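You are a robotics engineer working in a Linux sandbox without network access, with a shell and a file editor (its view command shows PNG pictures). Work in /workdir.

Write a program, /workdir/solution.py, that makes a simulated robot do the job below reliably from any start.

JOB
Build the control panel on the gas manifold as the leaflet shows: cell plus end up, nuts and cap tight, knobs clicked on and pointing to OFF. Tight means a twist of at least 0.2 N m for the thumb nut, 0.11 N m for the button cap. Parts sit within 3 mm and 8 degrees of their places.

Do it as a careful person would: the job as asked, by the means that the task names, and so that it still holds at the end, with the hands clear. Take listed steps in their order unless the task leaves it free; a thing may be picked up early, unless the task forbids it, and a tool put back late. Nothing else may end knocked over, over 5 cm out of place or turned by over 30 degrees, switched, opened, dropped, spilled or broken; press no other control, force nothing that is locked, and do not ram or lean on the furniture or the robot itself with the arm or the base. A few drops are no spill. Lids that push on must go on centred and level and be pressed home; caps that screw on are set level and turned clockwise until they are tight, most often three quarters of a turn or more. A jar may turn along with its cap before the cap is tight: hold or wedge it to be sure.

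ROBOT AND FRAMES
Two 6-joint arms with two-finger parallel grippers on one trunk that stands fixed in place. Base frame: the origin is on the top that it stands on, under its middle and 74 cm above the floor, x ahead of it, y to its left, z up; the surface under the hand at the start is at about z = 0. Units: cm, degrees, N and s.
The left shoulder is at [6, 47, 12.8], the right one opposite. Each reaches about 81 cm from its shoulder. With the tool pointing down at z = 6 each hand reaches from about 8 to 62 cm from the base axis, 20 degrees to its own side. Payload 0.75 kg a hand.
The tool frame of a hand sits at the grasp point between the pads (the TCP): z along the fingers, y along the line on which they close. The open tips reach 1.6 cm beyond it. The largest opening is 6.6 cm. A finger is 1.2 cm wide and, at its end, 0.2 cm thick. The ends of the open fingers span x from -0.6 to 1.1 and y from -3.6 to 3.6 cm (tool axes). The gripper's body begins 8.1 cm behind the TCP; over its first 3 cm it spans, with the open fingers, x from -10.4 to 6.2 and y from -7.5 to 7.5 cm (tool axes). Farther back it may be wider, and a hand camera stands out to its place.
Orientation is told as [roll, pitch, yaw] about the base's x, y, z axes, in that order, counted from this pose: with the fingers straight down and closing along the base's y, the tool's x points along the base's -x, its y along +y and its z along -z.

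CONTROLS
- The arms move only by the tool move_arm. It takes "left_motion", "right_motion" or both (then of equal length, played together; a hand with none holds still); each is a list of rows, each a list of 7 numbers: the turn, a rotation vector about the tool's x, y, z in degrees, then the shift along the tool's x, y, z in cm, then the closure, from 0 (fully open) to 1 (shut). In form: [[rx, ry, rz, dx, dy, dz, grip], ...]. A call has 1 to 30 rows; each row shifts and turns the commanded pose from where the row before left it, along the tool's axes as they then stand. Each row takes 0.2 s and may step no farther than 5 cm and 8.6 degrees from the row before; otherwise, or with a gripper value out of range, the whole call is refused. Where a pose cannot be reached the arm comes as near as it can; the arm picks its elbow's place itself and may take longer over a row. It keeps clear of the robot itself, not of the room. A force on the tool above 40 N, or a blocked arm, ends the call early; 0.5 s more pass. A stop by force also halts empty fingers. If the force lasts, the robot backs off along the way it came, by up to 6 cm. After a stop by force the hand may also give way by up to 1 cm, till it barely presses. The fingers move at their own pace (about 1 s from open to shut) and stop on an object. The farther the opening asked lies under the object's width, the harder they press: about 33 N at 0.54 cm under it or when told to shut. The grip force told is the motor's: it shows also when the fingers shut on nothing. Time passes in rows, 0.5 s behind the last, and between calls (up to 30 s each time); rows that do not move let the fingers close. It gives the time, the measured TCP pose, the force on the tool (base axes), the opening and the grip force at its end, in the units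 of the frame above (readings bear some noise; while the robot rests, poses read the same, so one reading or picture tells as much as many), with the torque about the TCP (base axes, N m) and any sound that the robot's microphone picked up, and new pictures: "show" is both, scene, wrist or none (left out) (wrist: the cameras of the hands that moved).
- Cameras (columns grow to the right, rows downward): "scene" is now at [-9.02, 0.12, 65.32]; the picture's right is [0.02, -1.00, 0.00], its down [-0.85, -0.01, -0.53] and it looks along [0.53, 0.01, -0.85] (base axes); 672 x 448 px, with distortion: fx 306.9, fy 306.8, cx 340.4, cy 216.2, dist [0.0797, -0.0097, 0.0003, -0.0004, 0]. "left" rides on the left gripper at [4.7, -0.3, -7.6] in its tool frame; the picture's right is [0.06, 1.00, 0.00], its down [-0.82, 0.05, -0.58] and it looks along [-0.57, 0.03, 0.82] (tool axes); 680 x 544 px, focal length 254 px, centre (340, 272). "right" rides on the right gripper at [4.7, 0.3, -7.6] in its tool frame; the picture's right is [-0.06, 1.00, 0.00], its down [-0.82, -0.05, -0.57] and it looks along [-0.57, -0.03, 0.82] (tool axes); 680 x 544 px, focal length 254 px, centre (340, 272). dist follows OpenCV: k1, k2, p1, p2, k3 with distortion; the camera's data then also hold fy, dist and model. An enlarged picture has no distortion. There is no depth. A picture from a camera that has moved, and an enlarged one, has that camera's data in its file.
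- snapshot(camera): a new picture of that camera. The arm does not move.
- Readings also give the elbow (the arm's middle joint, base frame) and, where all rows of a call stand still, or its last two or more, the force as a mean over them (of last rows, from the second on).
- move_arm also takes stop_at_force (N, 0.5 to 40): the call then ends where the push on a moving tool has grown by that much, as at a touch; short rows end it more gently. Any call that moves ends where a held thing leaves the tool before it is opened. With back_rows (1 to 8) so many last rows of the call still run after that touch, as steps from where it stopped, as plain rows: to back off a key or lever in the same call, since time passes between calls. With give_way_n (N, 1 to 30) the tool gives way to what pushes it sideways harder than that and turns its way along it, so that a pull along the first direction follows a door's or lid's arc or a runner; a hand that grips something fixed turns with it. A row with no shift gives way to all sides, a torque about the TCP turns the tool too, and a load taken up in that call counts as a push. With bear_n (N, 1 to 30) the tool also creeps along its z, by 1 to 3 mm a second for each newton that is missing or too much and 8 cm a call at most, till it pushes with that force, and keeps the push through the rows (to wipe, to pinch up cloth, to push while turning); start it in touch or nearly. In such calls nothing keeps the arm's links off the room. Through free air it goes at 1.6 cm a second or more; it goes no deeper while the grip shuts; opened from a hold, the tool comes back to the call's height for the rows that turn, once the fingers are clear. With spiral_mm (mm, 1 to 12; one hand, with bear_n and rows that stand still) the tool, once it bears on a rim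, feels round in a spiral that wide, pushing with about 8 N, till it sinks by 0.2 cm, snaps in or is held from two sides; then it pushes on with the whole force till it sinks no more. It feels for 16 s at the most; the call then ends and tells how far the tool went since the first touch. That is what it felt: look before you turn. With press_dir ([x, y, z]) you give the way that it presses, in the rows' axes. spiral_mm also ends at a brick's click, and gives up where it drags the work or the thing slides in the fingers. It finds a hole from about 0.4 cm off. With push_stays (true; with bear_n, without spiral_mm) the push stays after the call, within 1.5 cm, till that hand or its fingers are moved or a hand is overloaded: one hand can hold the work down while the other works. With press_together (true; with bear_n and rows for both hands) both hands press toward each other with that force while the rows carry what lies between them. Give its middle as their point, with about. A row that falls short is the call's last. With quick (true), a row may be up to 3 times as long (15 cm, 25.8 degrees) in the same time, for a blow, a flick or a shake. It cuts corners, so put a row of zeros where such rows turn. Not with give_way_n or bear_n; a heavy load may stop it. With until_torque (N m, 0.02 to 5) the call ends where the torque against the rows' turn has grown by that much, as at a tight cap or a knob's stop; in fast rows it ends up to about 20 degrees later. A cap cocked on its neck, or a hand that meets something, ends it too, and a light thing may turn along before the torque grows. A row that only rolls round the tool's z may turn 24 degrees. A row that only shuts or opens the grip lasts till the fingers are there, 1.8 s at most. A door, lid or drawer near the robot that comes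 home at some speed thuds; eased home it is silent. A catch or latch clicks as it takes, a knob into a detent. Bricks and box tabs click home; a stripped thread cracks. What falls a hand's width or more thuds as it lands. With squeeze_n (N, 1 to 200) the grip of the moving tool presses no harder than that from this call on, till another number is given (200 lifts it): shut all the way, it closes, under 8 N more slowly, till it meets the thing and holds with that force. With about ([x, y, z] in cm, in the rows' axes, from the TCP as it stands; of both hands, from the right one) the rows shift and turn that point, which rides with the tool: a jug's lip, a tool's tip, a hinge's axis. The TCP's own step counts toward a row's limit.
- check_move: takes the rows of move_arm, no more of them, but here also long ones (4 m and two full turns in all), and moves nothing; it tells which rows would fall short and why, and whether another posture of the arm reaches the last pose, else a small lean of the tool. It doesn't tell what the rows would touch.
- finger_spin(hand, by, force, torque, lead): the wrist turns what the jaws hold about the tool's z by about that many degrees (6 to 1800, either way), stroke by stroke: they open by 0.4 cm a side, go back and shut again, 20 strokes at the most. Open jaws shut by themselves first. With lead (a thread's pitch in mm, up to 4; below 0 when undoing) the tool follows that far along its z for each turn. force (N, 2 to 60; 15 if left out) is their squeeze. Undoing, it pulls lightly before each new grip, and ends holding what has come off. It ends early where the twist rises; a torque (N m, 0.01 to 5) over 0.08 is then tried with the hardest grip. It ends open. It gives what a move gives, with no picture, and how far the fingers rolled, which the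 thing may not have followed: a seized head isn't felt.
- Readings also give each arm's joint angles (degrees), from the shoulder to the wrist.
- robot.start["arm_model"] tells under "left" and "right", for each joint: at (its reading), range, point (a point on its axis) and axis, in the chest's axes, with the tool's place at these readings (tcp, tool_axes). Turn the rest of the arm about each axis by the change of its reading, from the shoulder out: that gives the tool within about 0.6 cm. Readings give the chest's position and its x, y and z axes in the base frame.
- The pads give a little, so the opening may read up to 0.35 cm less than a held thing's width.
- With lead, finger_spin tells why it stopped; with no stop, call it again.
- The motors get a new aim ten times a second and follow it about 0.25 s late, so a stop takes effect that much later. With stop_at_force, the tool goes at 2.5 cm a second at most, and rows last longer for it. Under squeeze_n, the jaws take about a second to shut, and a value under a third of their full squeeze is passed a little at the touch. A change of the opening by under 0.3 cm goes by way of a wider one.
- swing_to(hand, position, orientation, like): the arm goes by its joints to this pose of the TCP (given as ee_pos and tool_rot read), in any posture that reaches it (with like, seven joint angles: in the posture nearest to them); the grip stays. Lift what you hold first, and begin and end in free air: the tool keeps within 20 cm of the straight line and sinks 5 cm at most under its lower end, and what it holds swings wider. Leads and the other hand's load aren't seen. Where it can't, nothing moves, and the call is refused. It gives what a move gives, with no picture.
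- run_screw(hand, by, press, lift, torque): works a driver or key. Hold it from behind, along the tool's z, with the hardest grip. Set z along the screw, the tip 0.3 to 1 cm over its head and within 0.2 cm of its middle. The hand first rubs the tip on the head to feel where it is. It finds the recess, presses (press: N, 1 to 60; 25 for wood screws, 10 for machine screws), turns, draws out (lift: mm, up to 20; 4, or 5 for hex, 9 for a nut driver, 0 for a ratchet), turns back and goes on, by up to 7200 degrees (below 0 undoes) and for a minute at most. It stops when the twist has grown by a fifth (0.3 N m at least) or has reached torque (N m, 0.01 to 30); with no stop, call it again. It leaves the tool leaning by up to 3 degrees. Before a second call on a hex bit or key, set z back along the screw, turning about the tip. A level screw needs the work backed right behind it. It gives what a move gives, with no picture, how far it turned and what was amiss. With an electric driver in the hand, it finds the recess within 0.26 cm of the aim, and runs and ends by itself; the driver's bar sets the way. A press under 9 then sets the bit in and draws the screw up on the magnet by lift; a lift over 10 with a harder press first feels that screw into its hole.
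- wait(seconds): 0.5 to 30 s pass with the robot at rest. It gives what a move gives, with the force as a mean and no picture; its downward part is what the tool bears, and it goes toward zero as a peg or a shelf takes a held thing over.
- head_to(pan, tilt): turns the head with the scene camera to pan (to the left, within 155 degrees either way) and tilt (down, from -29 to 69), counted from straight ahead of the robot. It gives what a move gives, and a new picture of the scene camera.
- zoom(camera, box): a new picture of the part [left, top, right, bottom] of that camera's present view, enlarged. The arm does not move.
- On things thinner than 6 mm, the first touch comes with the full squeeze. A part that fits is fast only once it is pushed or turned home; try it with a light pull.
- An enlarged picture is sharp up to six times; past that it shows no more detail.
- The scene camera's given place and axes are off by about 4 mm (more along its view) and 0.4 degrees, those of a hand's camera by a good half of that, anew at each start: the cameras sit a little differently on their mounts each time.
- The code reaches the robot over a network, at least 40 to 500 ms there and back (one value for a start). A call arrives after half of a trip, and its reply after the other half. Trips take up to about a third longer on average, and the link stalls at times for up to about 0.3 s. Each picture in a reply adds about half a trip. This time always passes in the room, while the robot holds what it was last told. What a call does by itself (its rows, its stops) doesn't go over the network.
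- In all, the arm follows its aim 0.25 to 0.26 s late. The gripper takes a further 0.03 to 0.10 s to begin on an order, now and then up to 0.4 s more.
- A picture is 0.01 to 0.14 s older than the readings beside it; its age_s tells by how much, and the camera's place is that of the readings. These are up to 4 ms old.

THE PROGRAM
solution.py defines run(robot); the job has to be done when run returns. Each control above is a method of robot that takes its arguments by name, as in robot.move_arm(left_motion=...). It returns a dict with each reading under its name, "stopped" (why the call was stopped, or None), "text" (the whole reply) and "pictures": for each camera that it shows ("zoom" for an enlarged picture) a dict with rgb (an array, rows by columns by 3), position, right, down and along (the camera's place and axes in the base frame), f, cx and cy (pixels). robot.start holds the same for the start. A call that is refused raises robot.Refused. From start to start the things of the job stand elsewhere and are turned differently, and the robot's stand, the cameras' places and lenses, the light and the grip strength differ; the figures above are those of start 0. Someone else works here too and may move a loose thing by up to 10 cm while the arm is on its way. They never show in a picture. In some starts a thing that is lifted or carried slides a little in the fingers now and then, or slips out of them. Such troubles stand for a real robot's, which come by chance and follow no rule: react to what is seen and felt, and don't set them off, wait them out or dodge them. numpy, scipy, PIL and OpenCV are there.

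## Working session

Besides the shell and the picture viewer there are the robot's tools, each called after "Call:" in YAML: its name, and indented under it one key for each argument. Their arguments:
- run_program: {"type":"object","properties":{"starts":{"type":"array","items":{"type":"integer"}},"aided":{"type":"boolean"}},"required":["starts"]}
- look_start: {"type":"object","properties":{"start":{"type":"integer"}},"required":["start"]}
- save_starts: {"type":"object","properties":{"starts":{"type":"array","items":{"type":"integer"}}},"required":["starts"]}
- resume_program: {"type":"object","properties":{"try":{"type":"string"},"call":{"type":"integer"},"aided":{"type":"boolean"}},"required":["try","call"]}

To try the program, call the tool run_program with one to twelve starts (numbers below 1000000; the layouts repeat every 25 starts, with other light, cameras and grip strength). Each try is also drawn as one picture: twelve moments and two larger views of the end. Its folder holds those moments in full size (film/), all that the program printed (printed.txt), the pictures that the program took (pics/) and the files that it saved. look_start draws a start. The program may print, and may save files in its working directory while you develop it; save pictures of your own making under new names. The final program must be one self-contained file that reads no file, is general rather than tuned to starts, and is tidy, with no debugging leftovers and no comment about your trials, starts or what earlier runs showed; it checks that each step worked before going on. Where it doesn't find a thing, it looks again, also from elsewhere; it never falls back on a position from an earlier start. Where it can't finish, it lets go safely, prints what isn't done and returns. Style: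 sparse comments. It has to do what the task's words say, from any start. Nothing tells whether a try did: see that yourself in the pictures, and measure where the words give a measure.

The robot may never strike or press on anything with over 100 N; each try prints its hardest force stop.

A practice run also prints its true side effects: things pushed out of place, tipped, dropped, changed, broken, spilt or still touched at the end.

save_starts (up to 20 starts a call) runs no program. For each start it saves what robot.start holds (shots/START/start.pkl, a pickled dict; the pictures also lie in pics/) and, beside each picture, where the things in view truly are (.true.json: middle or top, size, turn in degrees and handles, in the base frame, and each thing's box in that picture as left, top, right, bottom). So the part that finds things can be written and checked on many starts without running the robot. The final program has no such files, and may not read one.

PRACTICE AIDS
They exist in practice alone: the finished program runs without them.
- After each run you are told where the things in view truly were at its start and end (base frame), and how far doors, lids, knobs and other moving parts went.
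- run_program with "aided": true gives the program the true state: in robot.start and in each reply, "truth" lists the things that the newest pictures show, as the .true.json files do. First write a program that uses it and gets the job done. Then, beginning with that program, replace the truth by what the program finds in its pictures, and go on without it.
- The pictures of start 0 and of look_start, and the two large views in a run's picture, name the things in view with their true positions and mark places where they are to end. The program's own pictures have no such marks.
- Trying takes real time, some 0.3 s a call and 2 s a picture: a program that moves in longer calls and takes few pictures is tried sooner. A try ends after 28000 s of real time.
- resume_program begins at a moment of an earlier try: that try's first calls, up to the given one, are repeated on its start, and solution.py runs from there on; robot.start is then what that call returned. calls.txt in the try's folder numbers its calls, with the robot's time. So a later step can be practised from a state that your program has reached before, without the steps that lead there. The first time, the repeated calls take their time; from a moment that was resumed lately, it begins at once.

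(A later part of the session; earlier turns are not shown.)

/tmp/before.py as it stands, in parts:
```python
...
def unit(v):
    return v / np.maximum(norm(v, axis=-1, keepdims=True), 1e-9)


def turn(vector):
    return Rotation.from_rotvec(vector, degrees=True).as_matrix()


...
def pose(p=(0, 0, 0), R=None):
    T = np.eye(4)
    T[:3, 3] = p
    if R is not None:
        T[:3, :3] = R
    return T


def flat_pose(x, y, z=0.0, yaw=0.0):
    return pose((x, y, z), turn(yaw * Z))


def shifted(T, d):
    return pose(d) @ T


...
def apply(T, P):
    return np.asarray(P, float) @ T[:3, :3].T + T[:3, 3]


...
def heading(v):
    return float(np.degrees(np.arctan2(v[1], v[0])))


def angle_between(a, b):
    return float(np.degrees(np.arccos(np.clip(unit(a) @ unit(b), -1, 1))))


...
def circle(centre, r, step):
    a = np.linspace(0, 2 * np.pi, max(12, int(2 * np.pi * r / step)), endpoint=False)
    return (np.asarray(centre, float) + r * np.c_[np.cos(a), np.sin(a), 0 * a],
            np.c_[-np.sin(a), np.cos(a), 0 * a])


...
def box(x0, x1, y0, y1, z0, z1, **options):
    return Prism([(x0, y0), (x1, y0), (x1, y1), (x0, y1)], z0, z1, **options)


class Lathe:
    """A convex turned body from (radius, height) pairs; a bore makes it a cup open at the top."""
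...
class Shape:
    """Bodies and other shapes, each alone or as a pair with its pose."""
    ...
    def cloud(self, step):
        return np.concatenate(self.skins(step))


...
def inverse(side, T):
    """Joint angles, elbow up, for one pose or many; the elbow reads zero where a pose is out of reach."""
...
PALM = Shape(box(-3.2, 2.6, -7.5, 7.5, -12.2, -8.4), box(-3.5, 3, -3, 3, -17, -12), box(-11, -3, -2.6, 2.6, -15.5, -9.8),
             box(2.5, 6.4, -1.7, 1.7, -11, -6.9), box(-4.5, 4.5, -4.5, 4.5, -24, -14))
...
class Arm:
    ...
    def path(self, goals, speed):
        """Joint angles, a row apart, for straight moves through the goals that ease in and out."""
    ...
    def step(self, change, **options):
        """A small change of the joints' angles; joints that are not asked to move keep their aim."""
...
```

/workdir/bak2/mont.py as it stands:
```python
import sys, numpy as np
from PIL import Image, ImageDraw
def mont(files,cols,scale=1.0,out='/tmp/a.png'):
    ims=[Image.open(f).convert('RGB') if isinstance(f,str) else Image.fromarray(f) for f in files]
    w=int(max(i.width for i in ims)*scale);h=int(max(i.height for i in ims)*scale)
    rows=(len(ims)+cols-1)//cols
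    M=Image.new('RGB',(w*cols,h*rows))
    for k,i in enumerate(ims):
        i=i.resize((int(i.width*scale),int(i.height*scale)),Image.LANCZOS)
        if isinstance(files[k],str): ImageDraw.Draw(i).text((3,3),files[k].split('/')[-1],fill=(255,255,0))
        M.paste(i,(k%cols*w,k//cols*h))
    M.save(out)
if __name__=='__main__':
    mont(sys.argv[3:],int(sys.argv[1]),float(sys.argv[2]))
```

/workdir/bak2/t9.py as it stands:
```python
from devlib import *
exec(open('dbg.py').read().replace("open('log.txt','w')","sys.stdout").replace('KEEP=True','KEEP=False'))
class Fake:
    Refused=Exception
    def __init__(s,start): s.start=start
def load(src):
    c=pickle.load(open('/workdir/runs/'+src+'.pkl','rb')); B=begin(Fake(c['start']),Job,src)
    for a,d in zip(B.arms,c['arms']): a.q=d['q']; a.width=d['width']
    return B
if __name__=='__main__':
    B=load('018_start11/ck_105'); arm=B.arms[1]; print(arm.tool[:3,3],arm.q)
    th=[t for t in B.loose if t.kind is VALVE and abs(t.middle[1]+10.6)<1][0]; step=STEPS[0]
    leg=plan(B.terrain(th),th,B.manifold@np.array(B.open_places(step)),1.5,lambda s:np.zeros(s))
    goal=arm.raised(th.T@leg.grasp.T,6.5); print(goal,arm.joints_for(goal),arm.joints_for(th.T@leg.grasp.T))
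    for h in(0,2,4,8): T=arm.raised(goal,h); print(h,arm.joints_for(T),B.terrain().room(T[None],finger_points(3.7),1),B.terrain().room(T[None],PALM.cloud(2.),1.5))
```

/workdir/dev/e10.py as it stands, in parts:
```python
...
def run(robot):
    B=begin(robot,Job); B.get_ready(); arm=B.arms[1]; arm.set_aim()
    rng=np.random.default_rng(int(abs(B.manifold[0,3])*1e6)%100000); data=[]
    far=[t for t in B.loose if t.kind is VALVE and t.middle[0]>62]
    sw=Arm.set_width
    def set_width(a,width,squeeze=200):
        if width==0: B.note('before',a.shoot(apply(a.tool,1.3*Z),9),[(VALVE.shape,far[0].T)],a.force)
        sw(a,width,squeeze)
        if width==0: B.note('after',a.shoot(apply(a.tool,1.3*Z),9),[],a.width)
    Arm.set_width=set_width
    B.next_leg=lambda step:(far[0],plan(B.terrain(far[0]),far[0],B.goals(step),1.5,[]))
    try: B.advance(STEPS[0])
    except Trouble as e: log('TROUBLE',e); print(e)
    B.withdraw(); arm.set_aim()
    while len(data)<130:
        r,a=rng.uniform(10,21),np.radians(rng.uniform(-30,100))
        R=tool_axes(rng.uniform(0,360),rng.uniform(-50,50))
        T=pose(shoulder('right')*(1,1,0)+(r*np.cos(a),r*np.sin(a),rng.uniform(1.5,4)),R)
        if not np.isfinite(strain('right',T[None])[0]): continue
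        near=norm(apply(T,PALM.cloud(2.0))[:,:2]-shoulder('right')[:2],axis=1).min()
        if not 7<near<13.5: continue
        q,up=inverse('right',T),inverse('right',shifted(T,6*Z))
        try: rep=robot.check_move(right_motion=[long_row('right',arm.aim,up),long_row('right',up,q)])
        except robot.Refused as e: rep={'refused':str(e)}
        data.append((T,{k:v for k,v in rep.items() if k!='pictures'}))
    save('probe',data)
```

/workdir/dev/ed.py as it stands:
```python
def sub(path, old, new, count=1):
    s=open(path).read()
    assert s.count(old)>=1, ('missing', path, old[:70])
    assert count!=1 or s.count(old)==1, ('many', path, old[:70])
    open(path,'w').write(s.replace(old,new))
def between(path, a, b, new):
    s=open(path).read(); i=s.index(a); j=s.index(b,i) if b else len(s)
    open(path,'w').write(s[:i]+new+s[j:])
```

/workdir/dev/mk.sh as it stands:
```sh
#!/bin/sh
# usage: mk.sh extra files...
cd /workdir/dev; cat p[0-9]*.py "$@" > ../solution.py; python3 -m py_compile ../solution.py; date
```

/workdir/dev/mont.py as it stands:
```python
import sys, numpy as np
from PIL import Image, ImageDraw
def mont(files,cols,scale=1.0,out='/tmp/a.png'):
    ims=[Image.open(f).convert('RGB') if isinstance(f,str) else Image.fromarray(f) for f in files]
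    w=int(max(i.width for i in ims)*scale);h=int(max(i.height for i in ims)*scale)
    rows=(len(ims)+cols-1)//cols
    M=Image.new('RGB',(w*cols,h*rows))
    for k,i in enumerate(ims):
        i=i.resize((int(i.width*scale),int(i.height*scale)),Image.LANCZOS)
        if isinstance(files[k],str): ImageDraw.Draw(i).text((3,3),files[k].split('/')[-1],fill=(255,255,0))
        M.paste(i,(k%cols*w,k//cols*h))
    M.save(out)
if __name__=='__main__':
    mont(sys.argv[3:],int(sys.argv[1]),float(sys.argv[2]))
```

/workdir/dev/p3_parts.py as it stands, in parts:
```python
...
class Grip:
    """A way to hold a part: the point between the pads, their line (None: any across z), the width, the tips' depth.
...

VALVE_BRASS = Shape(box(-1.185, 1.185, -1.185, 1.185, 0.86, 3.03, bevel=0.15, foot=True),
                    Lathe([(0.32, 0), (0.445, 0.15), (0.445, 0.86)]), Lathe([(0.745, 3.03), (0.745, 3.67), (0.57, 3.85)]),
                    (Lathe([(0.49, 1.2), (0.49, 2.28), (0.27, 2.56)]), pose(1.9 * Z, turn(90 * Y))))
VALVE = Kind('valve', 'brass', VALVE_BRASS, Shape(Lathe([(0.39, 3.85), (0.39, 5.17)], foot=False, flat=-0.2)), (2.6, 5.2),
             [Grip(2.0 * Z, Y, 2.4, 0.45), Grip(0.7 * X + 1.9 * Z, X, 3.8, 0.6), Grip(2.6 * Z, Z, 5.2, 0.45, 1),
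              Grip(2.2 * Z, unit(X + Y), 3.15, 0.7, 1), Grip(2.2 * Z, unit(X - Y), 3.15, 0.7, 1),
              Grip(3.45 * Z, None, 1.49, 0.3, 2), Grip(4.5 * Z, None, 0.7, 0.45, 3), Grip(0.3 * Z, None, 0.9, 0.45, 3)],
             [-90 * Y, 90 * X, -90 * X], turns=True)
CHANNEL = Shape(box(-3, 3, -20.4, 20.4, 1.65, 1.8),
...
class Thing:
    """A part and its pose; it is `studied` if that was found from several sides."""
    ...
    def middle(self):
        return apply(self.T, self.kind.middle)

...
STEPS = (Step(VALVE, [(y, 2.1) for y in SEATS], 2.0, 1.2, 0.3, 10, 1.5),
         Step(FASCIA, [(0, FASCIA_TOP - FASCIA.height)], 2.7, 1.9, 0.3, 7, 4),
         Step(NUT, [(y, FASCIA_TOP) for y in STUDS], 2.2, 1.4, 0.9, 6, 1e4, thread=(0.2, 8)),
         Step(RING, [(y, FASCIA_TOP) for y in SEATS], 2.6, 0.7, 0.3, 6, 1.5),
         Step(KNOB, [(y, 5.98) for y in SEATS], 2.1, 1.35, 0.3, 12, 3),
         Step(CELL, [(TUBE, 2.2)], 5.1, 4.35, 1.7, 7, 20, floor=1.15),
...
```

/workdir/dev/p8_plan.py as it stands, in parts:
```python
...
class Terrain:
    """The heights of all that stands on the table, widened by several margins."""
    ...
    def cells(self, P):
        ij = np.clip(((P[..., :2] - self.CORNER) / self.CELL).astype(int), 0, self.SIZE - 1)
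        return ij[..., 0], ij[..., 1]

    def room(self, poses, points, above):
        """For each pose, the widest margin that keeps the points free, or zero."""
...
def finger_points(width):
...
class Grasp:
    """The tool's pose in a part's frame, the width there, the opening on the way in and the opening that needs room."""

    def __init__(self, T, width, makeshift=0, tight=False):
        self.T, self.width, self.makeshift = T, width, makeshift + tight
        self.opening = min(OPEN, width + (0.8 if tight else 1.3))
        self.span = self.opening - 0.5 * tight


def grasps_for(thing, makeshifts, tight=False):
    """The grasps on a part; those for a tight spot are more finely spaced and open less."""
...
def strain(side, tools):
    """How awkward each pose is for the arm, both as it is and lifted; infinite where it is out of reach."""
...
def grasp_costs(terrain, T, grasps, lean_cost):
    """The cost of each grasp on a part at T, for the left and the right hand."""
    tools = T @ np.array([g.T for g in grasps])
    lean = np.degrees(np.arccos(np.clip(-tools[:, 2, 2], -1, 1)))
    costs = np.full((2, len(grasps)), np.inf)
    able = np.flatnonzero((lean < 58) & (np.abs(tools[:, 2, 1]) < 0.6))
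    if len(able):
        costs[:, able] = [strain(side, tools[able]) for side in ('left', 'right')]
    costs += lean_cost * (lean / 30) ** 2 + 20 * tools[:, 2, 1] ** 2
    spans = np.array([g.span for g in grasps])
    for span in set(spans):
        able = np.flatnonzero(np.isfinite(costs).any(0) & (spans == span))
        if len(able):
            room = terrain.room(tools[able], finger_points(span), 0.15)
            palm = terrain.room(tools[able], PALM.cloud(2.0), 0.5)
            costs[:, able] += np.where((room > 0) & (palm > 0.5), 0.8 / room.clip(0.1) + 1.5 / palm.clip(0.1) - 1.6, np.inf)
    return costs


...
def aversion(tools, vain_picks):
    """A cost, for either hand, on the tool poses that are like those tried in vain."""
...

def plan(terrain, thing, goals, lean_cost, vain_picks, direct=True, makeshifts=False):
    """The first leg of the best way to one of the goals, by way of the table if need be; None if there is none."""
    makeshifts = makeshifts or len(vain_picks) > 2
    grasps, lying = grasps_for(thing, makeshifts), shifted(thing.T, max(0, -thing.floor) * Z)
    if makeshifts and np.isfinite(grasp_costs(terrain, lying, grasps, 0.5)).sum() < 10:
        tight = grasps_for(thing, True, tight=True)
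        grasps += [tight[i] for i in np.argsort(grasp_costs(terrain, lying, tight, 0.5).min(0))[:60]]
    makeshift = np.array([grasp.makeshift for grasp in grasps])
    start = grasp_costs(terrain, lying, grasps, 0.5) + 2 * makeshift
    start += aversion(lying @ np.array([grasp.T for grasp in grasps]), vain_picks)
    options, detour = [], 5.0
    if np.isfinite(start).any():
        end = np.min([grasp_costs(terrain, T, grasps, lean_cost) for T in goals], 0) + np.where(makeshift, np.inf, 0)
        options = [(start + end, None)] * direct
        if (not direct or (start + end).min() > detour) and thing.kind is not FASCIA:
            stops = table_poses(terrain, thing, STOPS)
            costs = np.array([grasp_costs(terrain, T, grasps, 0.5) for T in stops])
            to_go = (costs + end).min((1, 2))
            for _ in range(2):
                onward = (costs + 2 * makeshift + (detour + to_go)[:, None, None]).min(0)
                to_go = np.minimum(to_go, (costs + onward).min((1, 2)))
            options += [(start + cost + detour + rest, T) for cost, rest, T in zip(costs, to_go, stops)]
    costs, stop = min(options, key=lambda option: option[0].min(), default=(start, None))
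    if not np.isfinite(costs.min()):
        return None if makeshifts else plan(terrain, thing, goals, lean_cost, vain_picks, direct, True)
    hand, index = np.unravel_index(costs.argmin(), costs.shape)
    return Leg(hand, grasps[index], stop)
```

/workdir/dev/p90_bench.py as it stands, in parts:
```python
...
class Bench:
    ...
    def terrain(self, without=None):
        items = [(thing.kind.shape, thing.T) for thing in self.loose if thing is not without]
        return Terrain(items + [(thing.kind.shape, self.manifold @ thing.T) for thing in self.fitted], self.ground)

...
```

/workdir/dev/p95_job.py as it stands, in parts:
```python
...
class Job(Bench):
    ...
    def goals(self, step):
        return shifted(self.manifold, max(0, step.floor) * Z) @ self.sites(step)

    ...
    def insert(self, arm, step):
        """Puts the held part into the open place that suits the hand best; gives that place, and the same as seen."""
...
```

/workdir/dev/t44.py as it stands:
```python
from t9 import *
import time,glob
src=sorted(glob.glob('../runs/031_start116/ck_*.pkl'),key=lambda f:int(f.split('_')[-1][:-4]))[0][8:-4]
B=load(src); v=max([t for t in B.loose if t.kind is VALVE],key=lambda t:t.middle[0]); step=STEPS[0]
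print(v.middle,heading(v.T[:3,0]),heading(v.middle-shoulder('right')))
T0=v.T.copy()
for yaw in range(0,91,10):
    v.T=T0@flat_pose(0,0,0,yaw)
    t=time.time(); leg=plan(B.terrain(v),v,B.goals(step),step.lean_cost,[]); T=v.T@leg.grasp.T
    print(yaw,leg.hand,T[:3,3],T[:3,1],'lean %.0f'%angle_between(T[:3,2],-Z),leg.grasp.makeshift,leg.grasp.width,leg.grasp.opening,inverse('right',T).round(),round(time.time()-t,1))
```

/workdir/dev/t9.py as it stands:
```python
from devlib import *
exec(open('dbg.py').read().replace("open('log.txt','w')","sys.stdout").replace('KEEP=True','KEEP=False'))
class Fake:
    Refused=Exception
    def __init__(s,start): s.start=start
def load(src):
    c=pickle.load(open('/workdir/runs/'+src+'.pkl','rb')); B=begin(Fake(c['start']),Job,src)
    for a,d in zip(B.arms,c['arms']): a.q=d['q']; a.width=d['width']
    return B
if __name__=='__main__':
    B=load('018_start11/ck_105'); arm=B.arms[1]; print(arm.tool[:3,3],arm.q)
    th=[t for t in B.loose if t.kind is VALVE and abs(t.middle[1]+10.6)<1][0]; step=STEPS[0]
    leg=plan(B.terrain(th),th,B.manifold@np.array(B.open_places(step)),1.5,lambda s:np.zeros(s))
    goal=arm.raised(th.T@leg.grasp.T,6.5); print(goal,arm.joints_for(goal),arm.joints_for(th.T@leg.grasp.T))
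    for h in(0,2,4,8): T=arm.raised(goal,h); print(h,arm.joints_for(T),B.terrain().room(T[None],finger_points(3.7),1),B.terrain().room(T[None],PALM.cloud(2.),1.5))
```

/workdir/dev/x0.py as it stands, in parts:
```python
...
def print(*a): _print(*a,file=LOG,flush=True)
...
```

```bash
cd /workdir/dev; cat > t45.py <<'E'
from t9 import *
B=load('031_start116/ck_45'); v=max([t for t in B.loose if t.kind is VALVE],key=lambda t:t.middle[0]); step=STEPS[0]
ter=B.terrain(v)
print([ (T[:3,3].round(1),round(heading(T[:3,0]))) for s,T in B.furniture], B.manifold[:3,3])
H=ter.height; i0,j0=ter.cells(np.array([40,-50.])); i1,j1=ter.cells(np.array([85,-5.]))
im=cv2.applyColorMap(np.clip(H[i0:i1,j0:j1]*10,0,255).astype(np.uint8),cv2.COLORMAP_JET); im=cv2.resize(im,None,fx=4,fy=4,interpolation=cv2.INTER_NEAREST)
def px(p): return (int((p[1]+50)*20),int((p[0]-40)*20))
for p in apply(v.T,VALVE.shape.cloud(0.2)): cv2.circle(im,px(p),1,(255,255,255),-1)
cv2.imwrite('/tmp/t.png',im[::-1,::-1])
for yaw in (0,20):
  T0=v.T@flat_pose(0,0,0,yaw); th=Thing(VALVE,T0)
  gs=grasps_for(th,True); tools=T0@np.array([g.T for g in gs]); st=strain('right',tools)
  lean=np.degrees(np.arccos(np.clip(-tools[:,2,2],-1,1)))
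  for g,T,s,l in zip(gs,tools,st,lean):
    if np.isfinite(s) and l<70 and g.width>2 and abs(T[2,1])<.6: print(yaw,g.width,T[:3,1],round(l),round(s,2),ter.room(T[None],finger_points(g.span),.15),ter.room(T[None],PALM.cloud(2.),.5),inverse('right',T).round())
E
python3 t45.py; python3 - <<'E'
import sys; sys.path.insert(0,'/workdir/dev')
from mont import mont
mont(['/tmp/t.png','/workdir/runs/032_start116/film/'+sorted(__import__('os').listdir('/workdir/runs/032_start116/film'))[0]],2,0.8)
E
```

```text
[(array([56.7,  2.8,  0. ]), -2), (array([ 64.1, -44.8,   0. ]), -2), (array([ 31.3, -30.9,   0. ]), 0), (array([ 49.9, -27.7,   0. ]), 0)] [39.78 -0.06  0.  ]
0 3.8 [-0.04 -1.    0.  ] 23 3.27 [0.] [0.] [  23.   69.   26.  -11.   65. -152.]
0 3.8 [-0.04 -1.    0.  ] 30 0.52 [0.] [0.] [  24.   62.   41.  -17.   50. -146.]
0 3.8 [-0.04 -1.    0.  ] 38 0.2 [0.] [0.] [  25.   59.   52.  -27.   39. -136.]
0 3.8 [-0.04 -1.    0.  ] 45 0.24 [0.] [0.] [  27.   56.   60.  -43.   30. -120.]
0 3.8 [-0.04 -1.    0.  ] 53 0.46 [0.] [0.] [ 27.  56.  66. -67.  25. -95.]
0 3.8 [-0.04 -1.    0.  ] 60 1.0 [0.] [0.] [ 28.  56.  70. -95.  26. -68.]
0 3.8 [ 0.04  1.   -0.  ] 60 0.96 [0.] [0.] [ 28.  56.  70. -94.  26. 110.]
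0 3.8 [ 0.04  1.   -0.  ] 53 0.39 [0.] [0.] [ 27.  56.  65. -66.  25.  83.]
0 3.8 [ 0.04  1.   -0.  ] 45 0.09 [0.] [0.] [ 26.  57.  59. -42.  30.  59.]
0 3.8 [ 0.04  1.   -0.  ] 38 0.02 [0.] [0.] [ 25.  59.  51. -26.  39.  44.]
0 3.8 [ 0.04  1.   -0.  ] 30 0.05 [0.] [0.] [ 24.  63.  40. -17.  51.  34.]
0 3.8 [ 0.04  1.   -0.  ] 23 2.72 [0.] [0.] [ 23.  70.  23. -10.  66.  28.]
0 3.15 [ 0.68 -0.73  0.  ] 22 3.9 [0.8] [0.] [ 18.  70.  23.  10.  66. 153.]
0 3.15 [ 0.68 -0.73  0.  ] 30 0.64 [1.4] [0.] [ 17.  63.  40.  16.  51. 147.]
0 3.15 [ 0.68 -0.73  0.  ] 37 0.21 [1.4] [0.] [ 16.  59.  50.  26.  39. 137.]
0 3.15 [ 0.68 -0.73  0.  ] 45 0.24 [0.8] [0.] [ 15.  57.  59.  42.  30. 122.]
0 3.15 [ 0.68 -0.73  0.  ] 52 0.49 [0.8] [0.] [14. 56. 65. 66. 25. 98.]
0 3.15 [ 0.68 -0.73  0.  ] 60 0.99 [0.8] [0.] [13. 56. 69. 94. 25. 70.]
0 3.15 [-0.68  0.73 -0.  ] 60 0.95 [0.8] [0.] [  13.   56.   69.   93.   25. -109.]
0 3.15 [-0.68  0.73 -0.  ] 52 0.41 [1.4] [0.] [ 14.  56.  64.  65.  25. -81.]
0 3.15 [-0.68  0.73 -0.  ] 45 0.09 [1.4] [0.] [ 15.  57.  58.  41.  30. -57.]
0 3.15 [-0.68  0.73 -0.  ] 37 0.02 [1.4] [0.] [ 16.  59.  49.  25.  40. -42.]
0 3.15 [-0.68  0.73 -0.  ] 30 0.2 [0.8] [0.] [ 17.  64.  38.  16.  52. -33.]
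0 3.15 [-0.68  0.73 -0.  ] 22 3.35 [0.4] [0.] [ 18.  71.  20.  10.  68. -27.]
20 3.8 [-0.3   0.95 -0.  ] 37 0.04 [0.4] [0.] [21. 57. 55. -4. 31.  6.]
20 3.8 [-0.3   0.95 -0.  ] 30 0.01 [0.2] [0.] [21. 61. 43. -2. 46.  4.]
20 3.8 [-0.3   0.95 -0.  ] 22 2.05 [0.] [0.] [21. 68. 27. -1. 62.  3.]
20 3.15 [ 0.89 -0.46  0.  ] 30 2.7 [1.4] [0.] [ 14.  71.  24.  24.  66. 125.]
20 3.15 [ 0.89 -0.46  0.  ] 37 0.53 [1.4] [0.] [ 12.  66.  36.  34.  57. 116.]
20 3.15 [ 0.89 -0.46  0.  ] 45 0.17 [0.8] [0.] [ 11.  64.  44.  46.  51. 104.]
20 3.15 [ 0.89 -0.46  0.  ] 52 0.13 [0.8] [0.] [ 9. 63. 50. 60. 48. 92.]
20 3.15 [ 0.89 -0.46  0.  ] 60 0.11 [0.4] [0.] [ 8. 64. 54. 73. 48. 79.]
20 3.15 [ 0.89 -0.46  0.  ] 67 0.27 [0.4] [0.] [ 7. 65. 56. 86. 50. 67.]
20 3.15 [-0.89  0.46 -0.  ] 67 0.31 [0.8] [0.] [   7.   65.   56.   85.   50. -112.]
20 3.15 [-0.89  0.46 -0.  ] 60 0.13 [0.8] [0.] [   8.   64.   53.   73.   48. -101.]
20 3.15 [-0.89  0.46 -0.  ] 52 0.1 [0.8] [0.] [  9.  63.  49.  59.  48. -88.]
20 3.15 [-0.89  0.46 -0.  ] 45 0.11 [1.4] [0.] [ 11.  64.  43.  46.  51. -75.]
20 3.15 [-0.89  0.46 -0.  ] 37 0.59 [1.4] [0.] [ 12.  67.  35.  34.  57. -64.]
20 3.15 [-0.89  0.46 -0.  ] 30 2.92 [1.4] [0.] [ 14.  72.  23.  24.  67. -54.]
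20 3.15 [-0.46 -0.89  0.  ] 38 1.93 [0.] [0.] [  30.   70.   29.  -35.   64. -112.]
20 3.15 [-0.46 -0.89  0.  ] 45 0.45 [0.] [0.] [  32.   68.   37.  -46.   58. -102.]
20 3.15 [-0.46 -0.89  0.  ] 53 0.25 [0.] [0.] [ 33.  67.  42. -57.  55. -91.]
20 3.15 [-0.46 -0.89  0.  ] 60 0.25 [0.] [0.] [ 35.  67.  46. -69.  55. -81.]
20 3.15 [-0.46 -0.89  0.  ] 68 0.3 [0.] [0.] [ 36.  69.  48. -80.  57. -71.]
20 3.15 [ 0.46  0.89 -0.  ] 68 0.34 [0.] [0.] [ 36.  69.  48. -80.  57. 108.]
20 3.15 [ 0.46  0.89 -0.  ] 60 0.26 [0.] [0.] [ 35.  67.  46. -69.  55.  99.]
20 3.15 [ 0.46  0.89 -0.  ] 53 0.23 [0.] [0.] [ 33.  67.  42. -57.  56.  88.]
20 3.15 [ 0.46  0.89 -0.  ] 45 0.47 [0.] [0.] [ 32.  68.  36. -45.  58.  78.]
20 3.15 [ 0.46  0.89 -0.  ] 38 2.09 [0.] [0.] [ 30.  71.  27. -35.  64.  68.]
```

View /tmp/a.png

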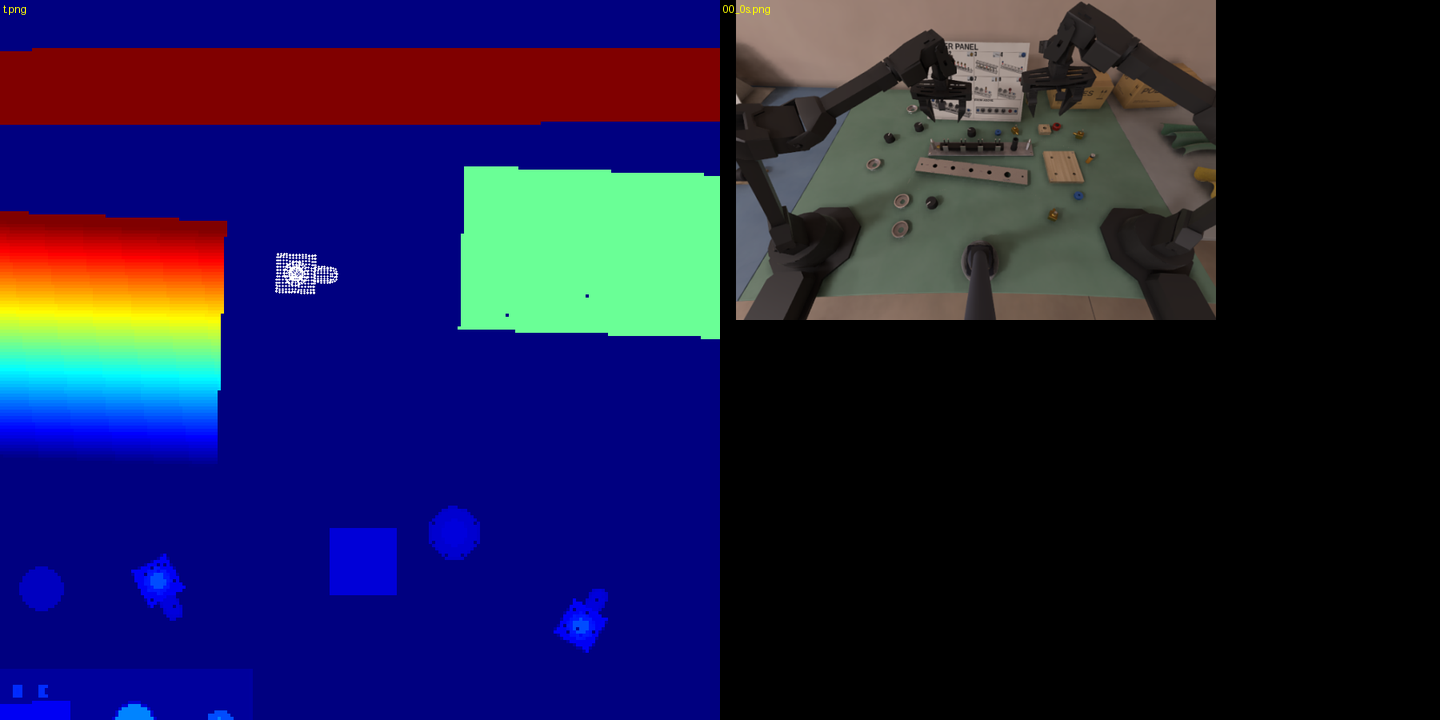

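```bash
cd /workdir/dev; python3 - <<'E'
from ed import *
sub('p3_parts.py','''VALVE_BRASS = Shape(box(-1.185, 1.185, -1.185, 1.185, 0.86, 3.03, bevel=0.15, foot=True),
                    Lathe([(0.32, 0), (0.445, 0.15), (0.445, 0.86)]), Lathe([(0.745, 3.03), (0.745, 3.67), (0.57, 3.85)]),
                    (Lathe([(0.49, 1.2), (0.49, 2.28), (0.27, 2.56)]), pose(1.9 * Z, turn(90 * Y))))
''','''NOZZLE = (Lathe([(0.49, 1.2), (0.49, 2.28), (0.27, 2.56)]), pose(1.9 * Z, turn(90 * Y)))
VALVE_BRASS = Shape(box(-1.185, 1.185, -1.185, 1.185, 0.86, 3.03, bevel=0.15, foot=True),
                    Lathe([(0.32, 0), (0.445, 0.15), (0.445, 0.86)]), Lathe([(0.745, 3.03), (0.745, 3.67), (0.57, 3.85)]),
                    NOZZLE)
''')
sub('p3_parts.py','''              Grip(2.2 * Z, unit(X + Y), 3.15, 0.7, 1), Grip(2.2 * Z, unit(X - Y), 3.15, 0.7, 1),
              Grip(3.45 * Z, None, 1.49, 0.3, 2), Grip(4.5 * Z, None, 0.7, 0.45, 3), Grip(0.3 * Z, None, 0.9, 0.45, 3)],
''','''              Grip(2.5 * Z, None, 3.15, 0.9, 1), Grip(2.9 * Z, None, 3.15, 0.9, 1), Grip(3.5 * Z, None, 1.49, 0.5, 4),
              Grip(4.7 * Z, None, 0.7, 0.9, 5), Grip(0.3 * Z, None, 0.9, 0.45, 5)],
''')
between('p8_plan.py','def plan(','    options, detour','''def pick_costs(terrain, thing, grasps):
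    lying = shifted(thing.T, max(0, -thing.floor) * Z)
    makeshift = np.array([grasp.makeshift for grasp in grasps])
    if thing.kind is VALVE and makeshift.any():
        terrain = Terrain([(Shape(NOZZLE), lying)], terrain)
    return grasp_costs(terrain, lying, grasps, 0.5) + 2 * makeshift


def plan(terrain, thing, goals, lean_cost, vain_picks, direct=True, makeshifts=False):
    """The first leg of the best way to one of the goals, by way of the table if need be; None if there is none."""
    makeshifts = makeshifts or len(vain_picks) > 2
    grasps = grasps_for(thing, makeshifts)
    if makeshifts and (pick_costs(terrain, thing, grasps) < 8).sum() < 10:
        tight = grasps_for(thing, True, tight=True)
        grasps += [tight[i] for i in np.argsort(pick_costs(terrain, thing, tight).min(0))[:60]]
    makeshift = np.array([grasp.makeshift for grasp in grasps])
    start = pick_costs(terrain, thing, grasps) + aversion(thing.T @ np.array([grasp.T for grasp in grasps]), vain_picks)
''')
E
python3 t44.py
```

```text
[ 67.89 -23.49   2.6 ] -92.29757112902007 20.796135329444233
0 1 [ 67.25 -23.7    4.38] [-0.3   0.95 -0.  ] lean 45 5 1.49 2.29 [22. 53. 63. -8. 20. 11.] 5.6
10 1 [ 67.25 -23.7    4.38] [-0.3   0.95 -0.  ] lean 45 5 1.49 2.29 [22. 53. 63. -8. 20. 11.] 5.7
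20 1 [ 67.25 -23.7    4.38] [-0.3   0.95 -0.  ] lean 45 4 1.49 2.79 [22. 53. 63. -8. 20. 11.] 5.8
30 1 [ 67.25 -23.7    4.38] [-0.3   0.95 -0.  ] lean 45 5 1.49 2.29 [22. 53. 63. -8. 20. 11.] 5.6
40 1 [ 67.25 -23.7    4.38] [-0.3   0.95 -0.  ] lean 45 5 1.49 2.29 [22. 53. 63. -8. 20. 11.] 5.7
50 1 [ 67.25 -23.7    4.38] [-0.3   0.95 -0.  ] lean 45 4 1.49 2.79 [22. 53. 63. -8. 20. 11.] 5.7
60 1 [ 67.25 -23.7    4.38] [-0.3   0.95 -0.  ] lean 45 5 1.49 2.29 [22. 53. 63. -8. 20. 11.] 5.1
70 1 [ 67.25 -23.7    4.38] [-0.3   0.95 -0.  ] lean 45 5 1.49 2.29 [22. 53. 63. -8. 20. 11.] 5.4
80 1 [ 67.25 -23.7    4.38] [-0.3   0.95 -0.  ] lean 45 4 1.49 2.79 [22. 53. 63. -8. 20. 11.] 5.5
90 1 [ 67.25 -23.7    4.38] [-0.3   0.95 -0.  ] lean 45 5 1.49 2.29 [22. 53. 63. -8. 20. 11.] 5.6
```

```bash
cd /workdir/dev; cat > t45.py <<'E'
from t9 import *
import glob
for src in ['031_start116/ck_45']+[f[8:-4] for f in sorted(glob.glob('../runs/032_start*/ck_*.pkl'))]:
  B=load(src); v=max([t for t in B.loose if t.kind is VALVE],key=lambda t:t.middle[0]); step=STEPS[0]
  ter=B.terrain(v); print(src,v.middle,[ (T[:2,3].round(1),round(heading(T[:3,0]),1)) for s,T in B.furniture[:2]])
  th=v; T0=v.T; ter2=Terrain([(Shape(NOZZLE),T0)],ter)
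  gs=[g for g in grasps_for(th,True,True) if g.width==3.15]; tools=T0@np.array([g.T for g in gs]); st=strain('right',tools)
  lean=np.degrees(np.arccos(np.clip(-tools[:,2,2],-1,1)))
  n=0
  for g,T,s,l in zip(gs,tools,st,lean):
    if np.isfinite(s) and l<64 and T[1,1]>0 and 5<heading(T[:3,1])-90<40:
        pr=ter.room(T[None],PALM.cloud(2.),.5)
        if pr[0]>0 and src.startswith('031'): print('  yaw %.0f z %.1f'%(heading(T[:3,1])-90,T[2,3]),round(l),round(s,2),ter.room(T[None],finger_points(g.span),.15),ter2.room(T[None],finger_points(g.span),.15),pr,inverse('right',T).round())
        n+=pr[0]>.5
  print(n)
E
python3 t45.py
```

```text
031_start116/ck_45 [ 67.89 -23.49   2.6 ] [(array([56.7,  2.8]), -2.4), (array([ 64.1, -44.8]), -2.0)]
  yaw 18 z 3.1 45 0.82 [0.8] [0.] [0.2] [22. 54. 62. -9. 19. 11.]
  yaw 23 z 3.1 45 0.84 [0.8] [0.] [0.4] [20. 54. 62.  5. 19. -7.]
  yaw 23 z 3.1 41 0.27 [0.8] [0.] [0.4] [20. 55. 58.  4. 25. -5.]
  yaw 28 z 3.1 45 0.7 [1.4] [0.] [0.2] [ 19.  55.  62.  19.  20. -24.]
  yaw 18 z 3.5 45 0.76 [0.8] [0.] [0.4] [22. 54. 62. -9. 19. 11.]
  yaw 23 z 3.5 45 0.78 [0.8] [0.] [0.4] [20. 54. 62.  5. 19. -7.]
  yaw 23 z 3.5 41 0.24 [0.8] [0.] [0.4] [20. 55. 58.  4. 26. -5.]
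  yaw 23 z 3.5 37 0.02 [0.8] [0.] [0.2] [20. 57. 53.  3. 33. -4.]
  yaw 28 z 3.5 45 0.65 [1.4] [0.] [0.2] [ 19.  54.  62.  18.  20. -23.]
  yaw 28 z 3.6 34 0.0 [0.8] [0.] [0.2] [ 19.  59.  48.   7.  40. -12.]
0
032_start116/ck_46 [ 67.89 -23.5    2.6 ] [(array([56.7,  2.8]), -2.5), (array([ 64.1, -44.8]), -2.0)]
0
032_start141/ck_46 [ 67.72 -23.43   2.6 ] [(array([56.7,  2.8]), -2.3), (array([ 64. , -44.6]), -2.2)]
0
032_start166/ck_46 [ 67.33 -23.26   2.6 ] [(array([56.4,  2.9]), -2.2), (array([ 63.7, -44.2]), -1.3)]
0
032_start191/ck_46 [ 67.43 -23.37   2.6 ] [(array([56.4,  2.8]), -2.0), (array([ 63.9, -44.4]), -1.7)]
0
032_start41/ck_46 [ 67.46 -23.14   2.6 ] [(array([56.4,  3.1]), -2.0), (array([ 63.8, -44.2]), -1.6)]
1
032_start91/ck_46 [ 67.74 -23.57   2.6 ] [(array([56.6,  2.8]), -2.2), (array([ 64.1, -44.8]), -2.0)]
0
```

```bash
cd /workdir/dev; cat > t45.py <<'E'
from t9 import *
import glob
for src in ['031_start116/ck_45','032_start166/ck_46','032_start141/ck_46']:
  B=load(src); v=max([t for t in B.loose if t.kind is VALVE],key=lambda t:t.middle[0]); step=STEPS[0]
  ter=B.terrain(v); print(src,v.middle)
  th=v; T0=v.T; ter2=Terrain([(Shape(NOZZLE),T0)],ter)
  for zc in (3.0,3.2,3.4):
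    VALVE.grips=[Grip(zc*Z,None,3.15,0.9,1)]
    gs=grasps_for(th,True,True); tools=T0@np.array([g.T for g in gs]); st=strain('right',tools)
    lean=np.degrees(np.arccos(np.clip(-tools[:,2,2],-1,1)))
    for g,T,s,l in zip(gs,tools,st,lean):
      if np.isfinite(s) and l<64 and T[1,1]>0 and 5<heading(T[:3,1])-90<40:
        pr=ter.room(T[None],PALM.cloud(2.),.5); c=apply(T,(0.75,0,1.6))
        if pr[0]>0.3: print(zc,'  yaw %.0f z %.1f'%(heading(T[:3,1])-90,T[2,3]),round(l),round(s,2),ter2.room(T[None],finger_points(g.span),.15),pr,'corner %.2f %.2f'%((c-v.middle)[:2]@unit(T[:2,2]),c[2]))
E
python3 t45.py
```

```text
031_start116/ck_45 [ 67.89 -23.49   2.6 ]
3.0   yaw 18 z 3.6 45 0.75 [0.] [0.4] corner 0.21 1.94
3.0   yaw 23 z 3.6 45 0.77 [0.] [0.4] corner 0.21 1.94
3.0   yaw 23 z 3.6 41 0.23 [0.] [0.8] corner 0.14 1.93
3.2   yaw 18 z 3.8 45 0.72 [0.] [0.4] corner 0.21 2.14
3.2   yaw 23 z 3.8 45 0.74 [0.2] [0.4] corner 0.21 2.14
3.2   yaw 23 z 3.8 41 0.22 [0.2] [0.8] corner 0.14 2.13
3.2   yaw 23 z 3.8 37 0.02 [0.] [0.4] corner 0.07 2.12
3.4   yaw 18 z 4.0 45 0.69 [0.4] [0.4] corner 0.21 2.34
3.4   yaw 23 z 4.0 45 0.71 [0.4] [0.4] corner 0.21 2.34
3.4   yaw 23 z 4.0 41 0.2 [0.4] [0.8] corner 0.14 2.33
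3.4   yaw 23 z 4.0 37 0.01 [0.4] [0.4] corner 0.07 2.32
032_start166/ck_46 [ 67.33 -23.26   2.6 ]
3.0   yaw 18 z 3.6 45 0.82 [0.] [0.4] corner 0.21 1.94
3.0   yaw 23 z 3.6 45 0.85 [0.] [0.4] corner 0.21 1.94
3.0   yaw 23 z 3.6 41 0.28 [0.] [0.4] corner 0.14 1.93
3.2   yaw 18 z 3.8 45 0.79 [0.] [0.4] corner 0.21 2.14
3.2   yaw 23 z 3.8 45 0.82 [0.] [0.4] corner 0.21 2.14
3.2   yaw 23 z 3.8 41 0.26 [0.] [0.4] corner 0.14 2.13
3.4   yaw 18 z 4.0 45 0.76 [0.2] [0.4] corner 0.21 2.34
3.4   yaw 23 z 4.0 45 0.79 [0.2] [0.4] corner 0.21 2.34
3.4   yaw 23 z 4.0 41 0.25 [0.2] [0.4] corner 0.14 2.33
032_start141/ck_46 [ 67.72 -23.43   2.6 ]
3.0   yaw 19 z 3.6 45 0.79 [0.] [0.4] corner 0.21 1.94
3.0   yaw 24 z 3.6 45 0.78 [0.] [0.4] corner 0.21 1.94
3.0   yaw 24 z 3.6 41 0.24 [0.] [0.4] corner 0.14 1.93
3.0   yaw 24 z 3.6 38 0.02 [0.] [0.4] corner 0.07 1.92
3.2   yaw 19 z 3.8 45 0.76 [0.] [0.4] corner 0.21 2.14
3.2   yaw 19 z 3.8 41 0.23 [0.] [0.4] corner 0.14 2.13
3.2   yaw 24 z 3.8 45 0.75 [0.] [0.4] corner 0.21 2.14
3.2   yaw 24 z 3.8 41 0.23 [0.] [0.4] corner 0.14 2.13
3.2   yaw 24 z 3.8 38 0.02 [0.] [0.4] corner 0.07 2.12
3.4   yaw 19 z 4.0 45 0.73 [0.2] [0.4] corner 0.21 2.34
3.4   yaw 19 z 4.0 41 0.21 [0.2] [0.4] corner 0.14 2.33
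3.4   yaw 24 z 4.0 45 0.73 [0.4] [0.4] corner 0.21 2.34
3.4   yaw 24 z 4.0 41 0.21 [0.2] [0.4] corner 0.14 2.33
3.4   yaw 24 z 4.0 38 0.02 [0.2] [0.4] corner 0.07 2.32
```

```bash
cd /workdir/dev; python3 - <<'E'
from ed import *
sub('p3_parts.py','Grip(2.5 * Z, None, 3.15, 0.9, 1), Grip(2.9 * Z, None, 3.15, 0.9, 1), Grip(3.5 * Z, None, 1.49, 0.5, 4),','Grip(2.6 * Z, None, 3.15, 0.9, 1), Grip(3.3 * Z, None, 3.15, 0.9, 1.5), Grip(3.45 * Z, None, 1.49, 0.3, 5),')
sub('p3_parts.py','Grip(4.7 * Z, None, 0.7, 0.9, 5), Grip(0.3 * Z, None, 0.9, 0.45, 5)]','Grip(4.8 * Z, None, 0.7, 0.9, 5), Grip(0.3 * Z, None, 0.9, 0.45, 5)]')
sub('p8_plan.py','''        self.span = self.opening - 0.5 * tight
''','''        self.span, self.leeway = self.opening - 0.5 * tight, 0.3 if tight else 0.5
''')
sub('p8_plan.py','''    """The tool's pose in a part's frame, the width there, the opening on the way in and the opening that needs room."""
''','''    """The tool's pose in a part's frame, the width there, the opening on the way in and the room that the hand needs."""
''')
sub('p8_plan.py','''    spans = np.array([g.span for g in grasps])
''','''    spans, leeways = np.array([(g.span, g.leeway) for g in grasps]).T
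''')
sub('p8_plan.py','''            costs[:, able] += np.where((room > 0) & (palm > 0.5), 0.8''','''            free = (room > 0) & (palm > leeways[able])
            costs[:, able] += np.where(free, 0.8''')
sub('p8_plan.py','''        return Terrain''','''        return Terrain''') if 0 else None
sub('p8_plan.py','Terrain([(Shape(NOZZLE), lying)], terrain)','Terrain([(Shape(NOZZLE), shifted(lying, -0.15 * Z))], terrain)')
E
cat > t44.py <<'E'
from t9 import *
import time,glob
for src in ['031_start116/ck_45']+[f[8:-4] for f in sorted(glob.glob('../runs/032_start*/ck_*.pkl'))]:
    B=load(src); v=max([t for t in B.loose if t.kind is VALVE],key=lambda t:t.middle[0]); step=STEPS[0]
    t=time.time(); leg=plan(B.terrain(v),v,B.goals(step),step.lean_cost,[]); T=v.T@leg.grasp.T
    print(src,leg.hand,T[:3,3],T[:3,1],'lean %.0f'%angle_between(T[:3,2],-Z),leg.grasp.makeshift,leg.grasp.width,leg.grasp.opening,inverse('right',T).round(),round(time.time()-t,1))
E
python3 t44.py
```

```text
031_start116/ck_45 1 [ 67.57 -23.63   3.93] [-0.39  0.92 -0.  ] lean 41 2.5 3.15 3.95 [20. 55. 58.  4. 26. -5.] 5.6
032_start116/ck_46 1 [ 67.61 -23.62   3.95] [-0.38  0.92 -0.  ] lean 37 2.5 3.15 3.95 [20. 56. 53.  2. 33. -3.] 5.3
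032_start141/ck_46 1 [ 67.36 -23.59   3.9 ] [-0.4   0.92 -0.  ] lean 45 2.5 3.15 3.95 [20. 53. 62.  7. 19. -9.] 5.7
032_start166/ck_46 1 [ 66.74 -23.39   3.69] [ 0.22 -0.98  0.  ] lean 45 2.5 3.15 3.95 [  24.   53.   64.  -23.   20. -151.] 5.5
032_start191/ck_46 1 [ 67.11 -23.51   3.93] [-0.39  0.92 -0.  ] lean 41 2.5 3.15 3.95 [21. 54. 59.  4. 26. -5.] 5.6
032_start41/ck_46 1 [ 67.14 -23.27   3.93] [-0.39  0.92 -0.  ] lean 41 2.5 3.15 3.95 [21. 54. 59.  3. 26. -4.] 5.6
032_start91/ck_46 1 [ 67.39 -23.73   3.9 ] [-0.39  0.92 -0.  ] lean 45 2.5 3.15 3.95 [20. 53. 62.  6. 19. -8.] 5.7
```

```bash
cd /workdir/dev; python3 - <<'E'
s=open('e10.py').read()
s=s[s.index('def run'):s.index('    while len(data)')].replace("    rng=np.random.default_rng(int(abs(B.manifold[0,3])*1e6)%100000); data=[]\n","")
open('e12.py','w').write(s)
E
cat e12.py; ./mk.sh dbg.py e12.py
```

```text
def run(robot):
    B=begin(robot,Job); B.get_ready(); arm=B.arms[1]; arm.set_aim()
    far=[t for t in B.loose if t.kind is VALVE and t.middle[0]>62]
    sw=Arm.set_width
    def set_width(a,width,squeeze=200):
        if width==0: B.note('before',a.shoot(apply(a.tool,1.3*Z),9),[(VALVE.shape,far[0].T)],a.force)
        sw(a,width,squeeze)
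        if width==0: B.note('after',a.shoot(apply(a.tool,1.3*Z),9),[],a.width)
    Arm.set_width=set_width
    B.next_leg=lambda step:(far[0],plan(B.terrain(far[0]),far[0],B.goals(step),1.5,[]))
    try: B.advance(STEPS[0])
    except Trouble as e: log('TROUBLE',e); print(e)
    B.withdraw(); arm.set_aim()
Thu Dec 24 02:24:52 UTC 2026
```

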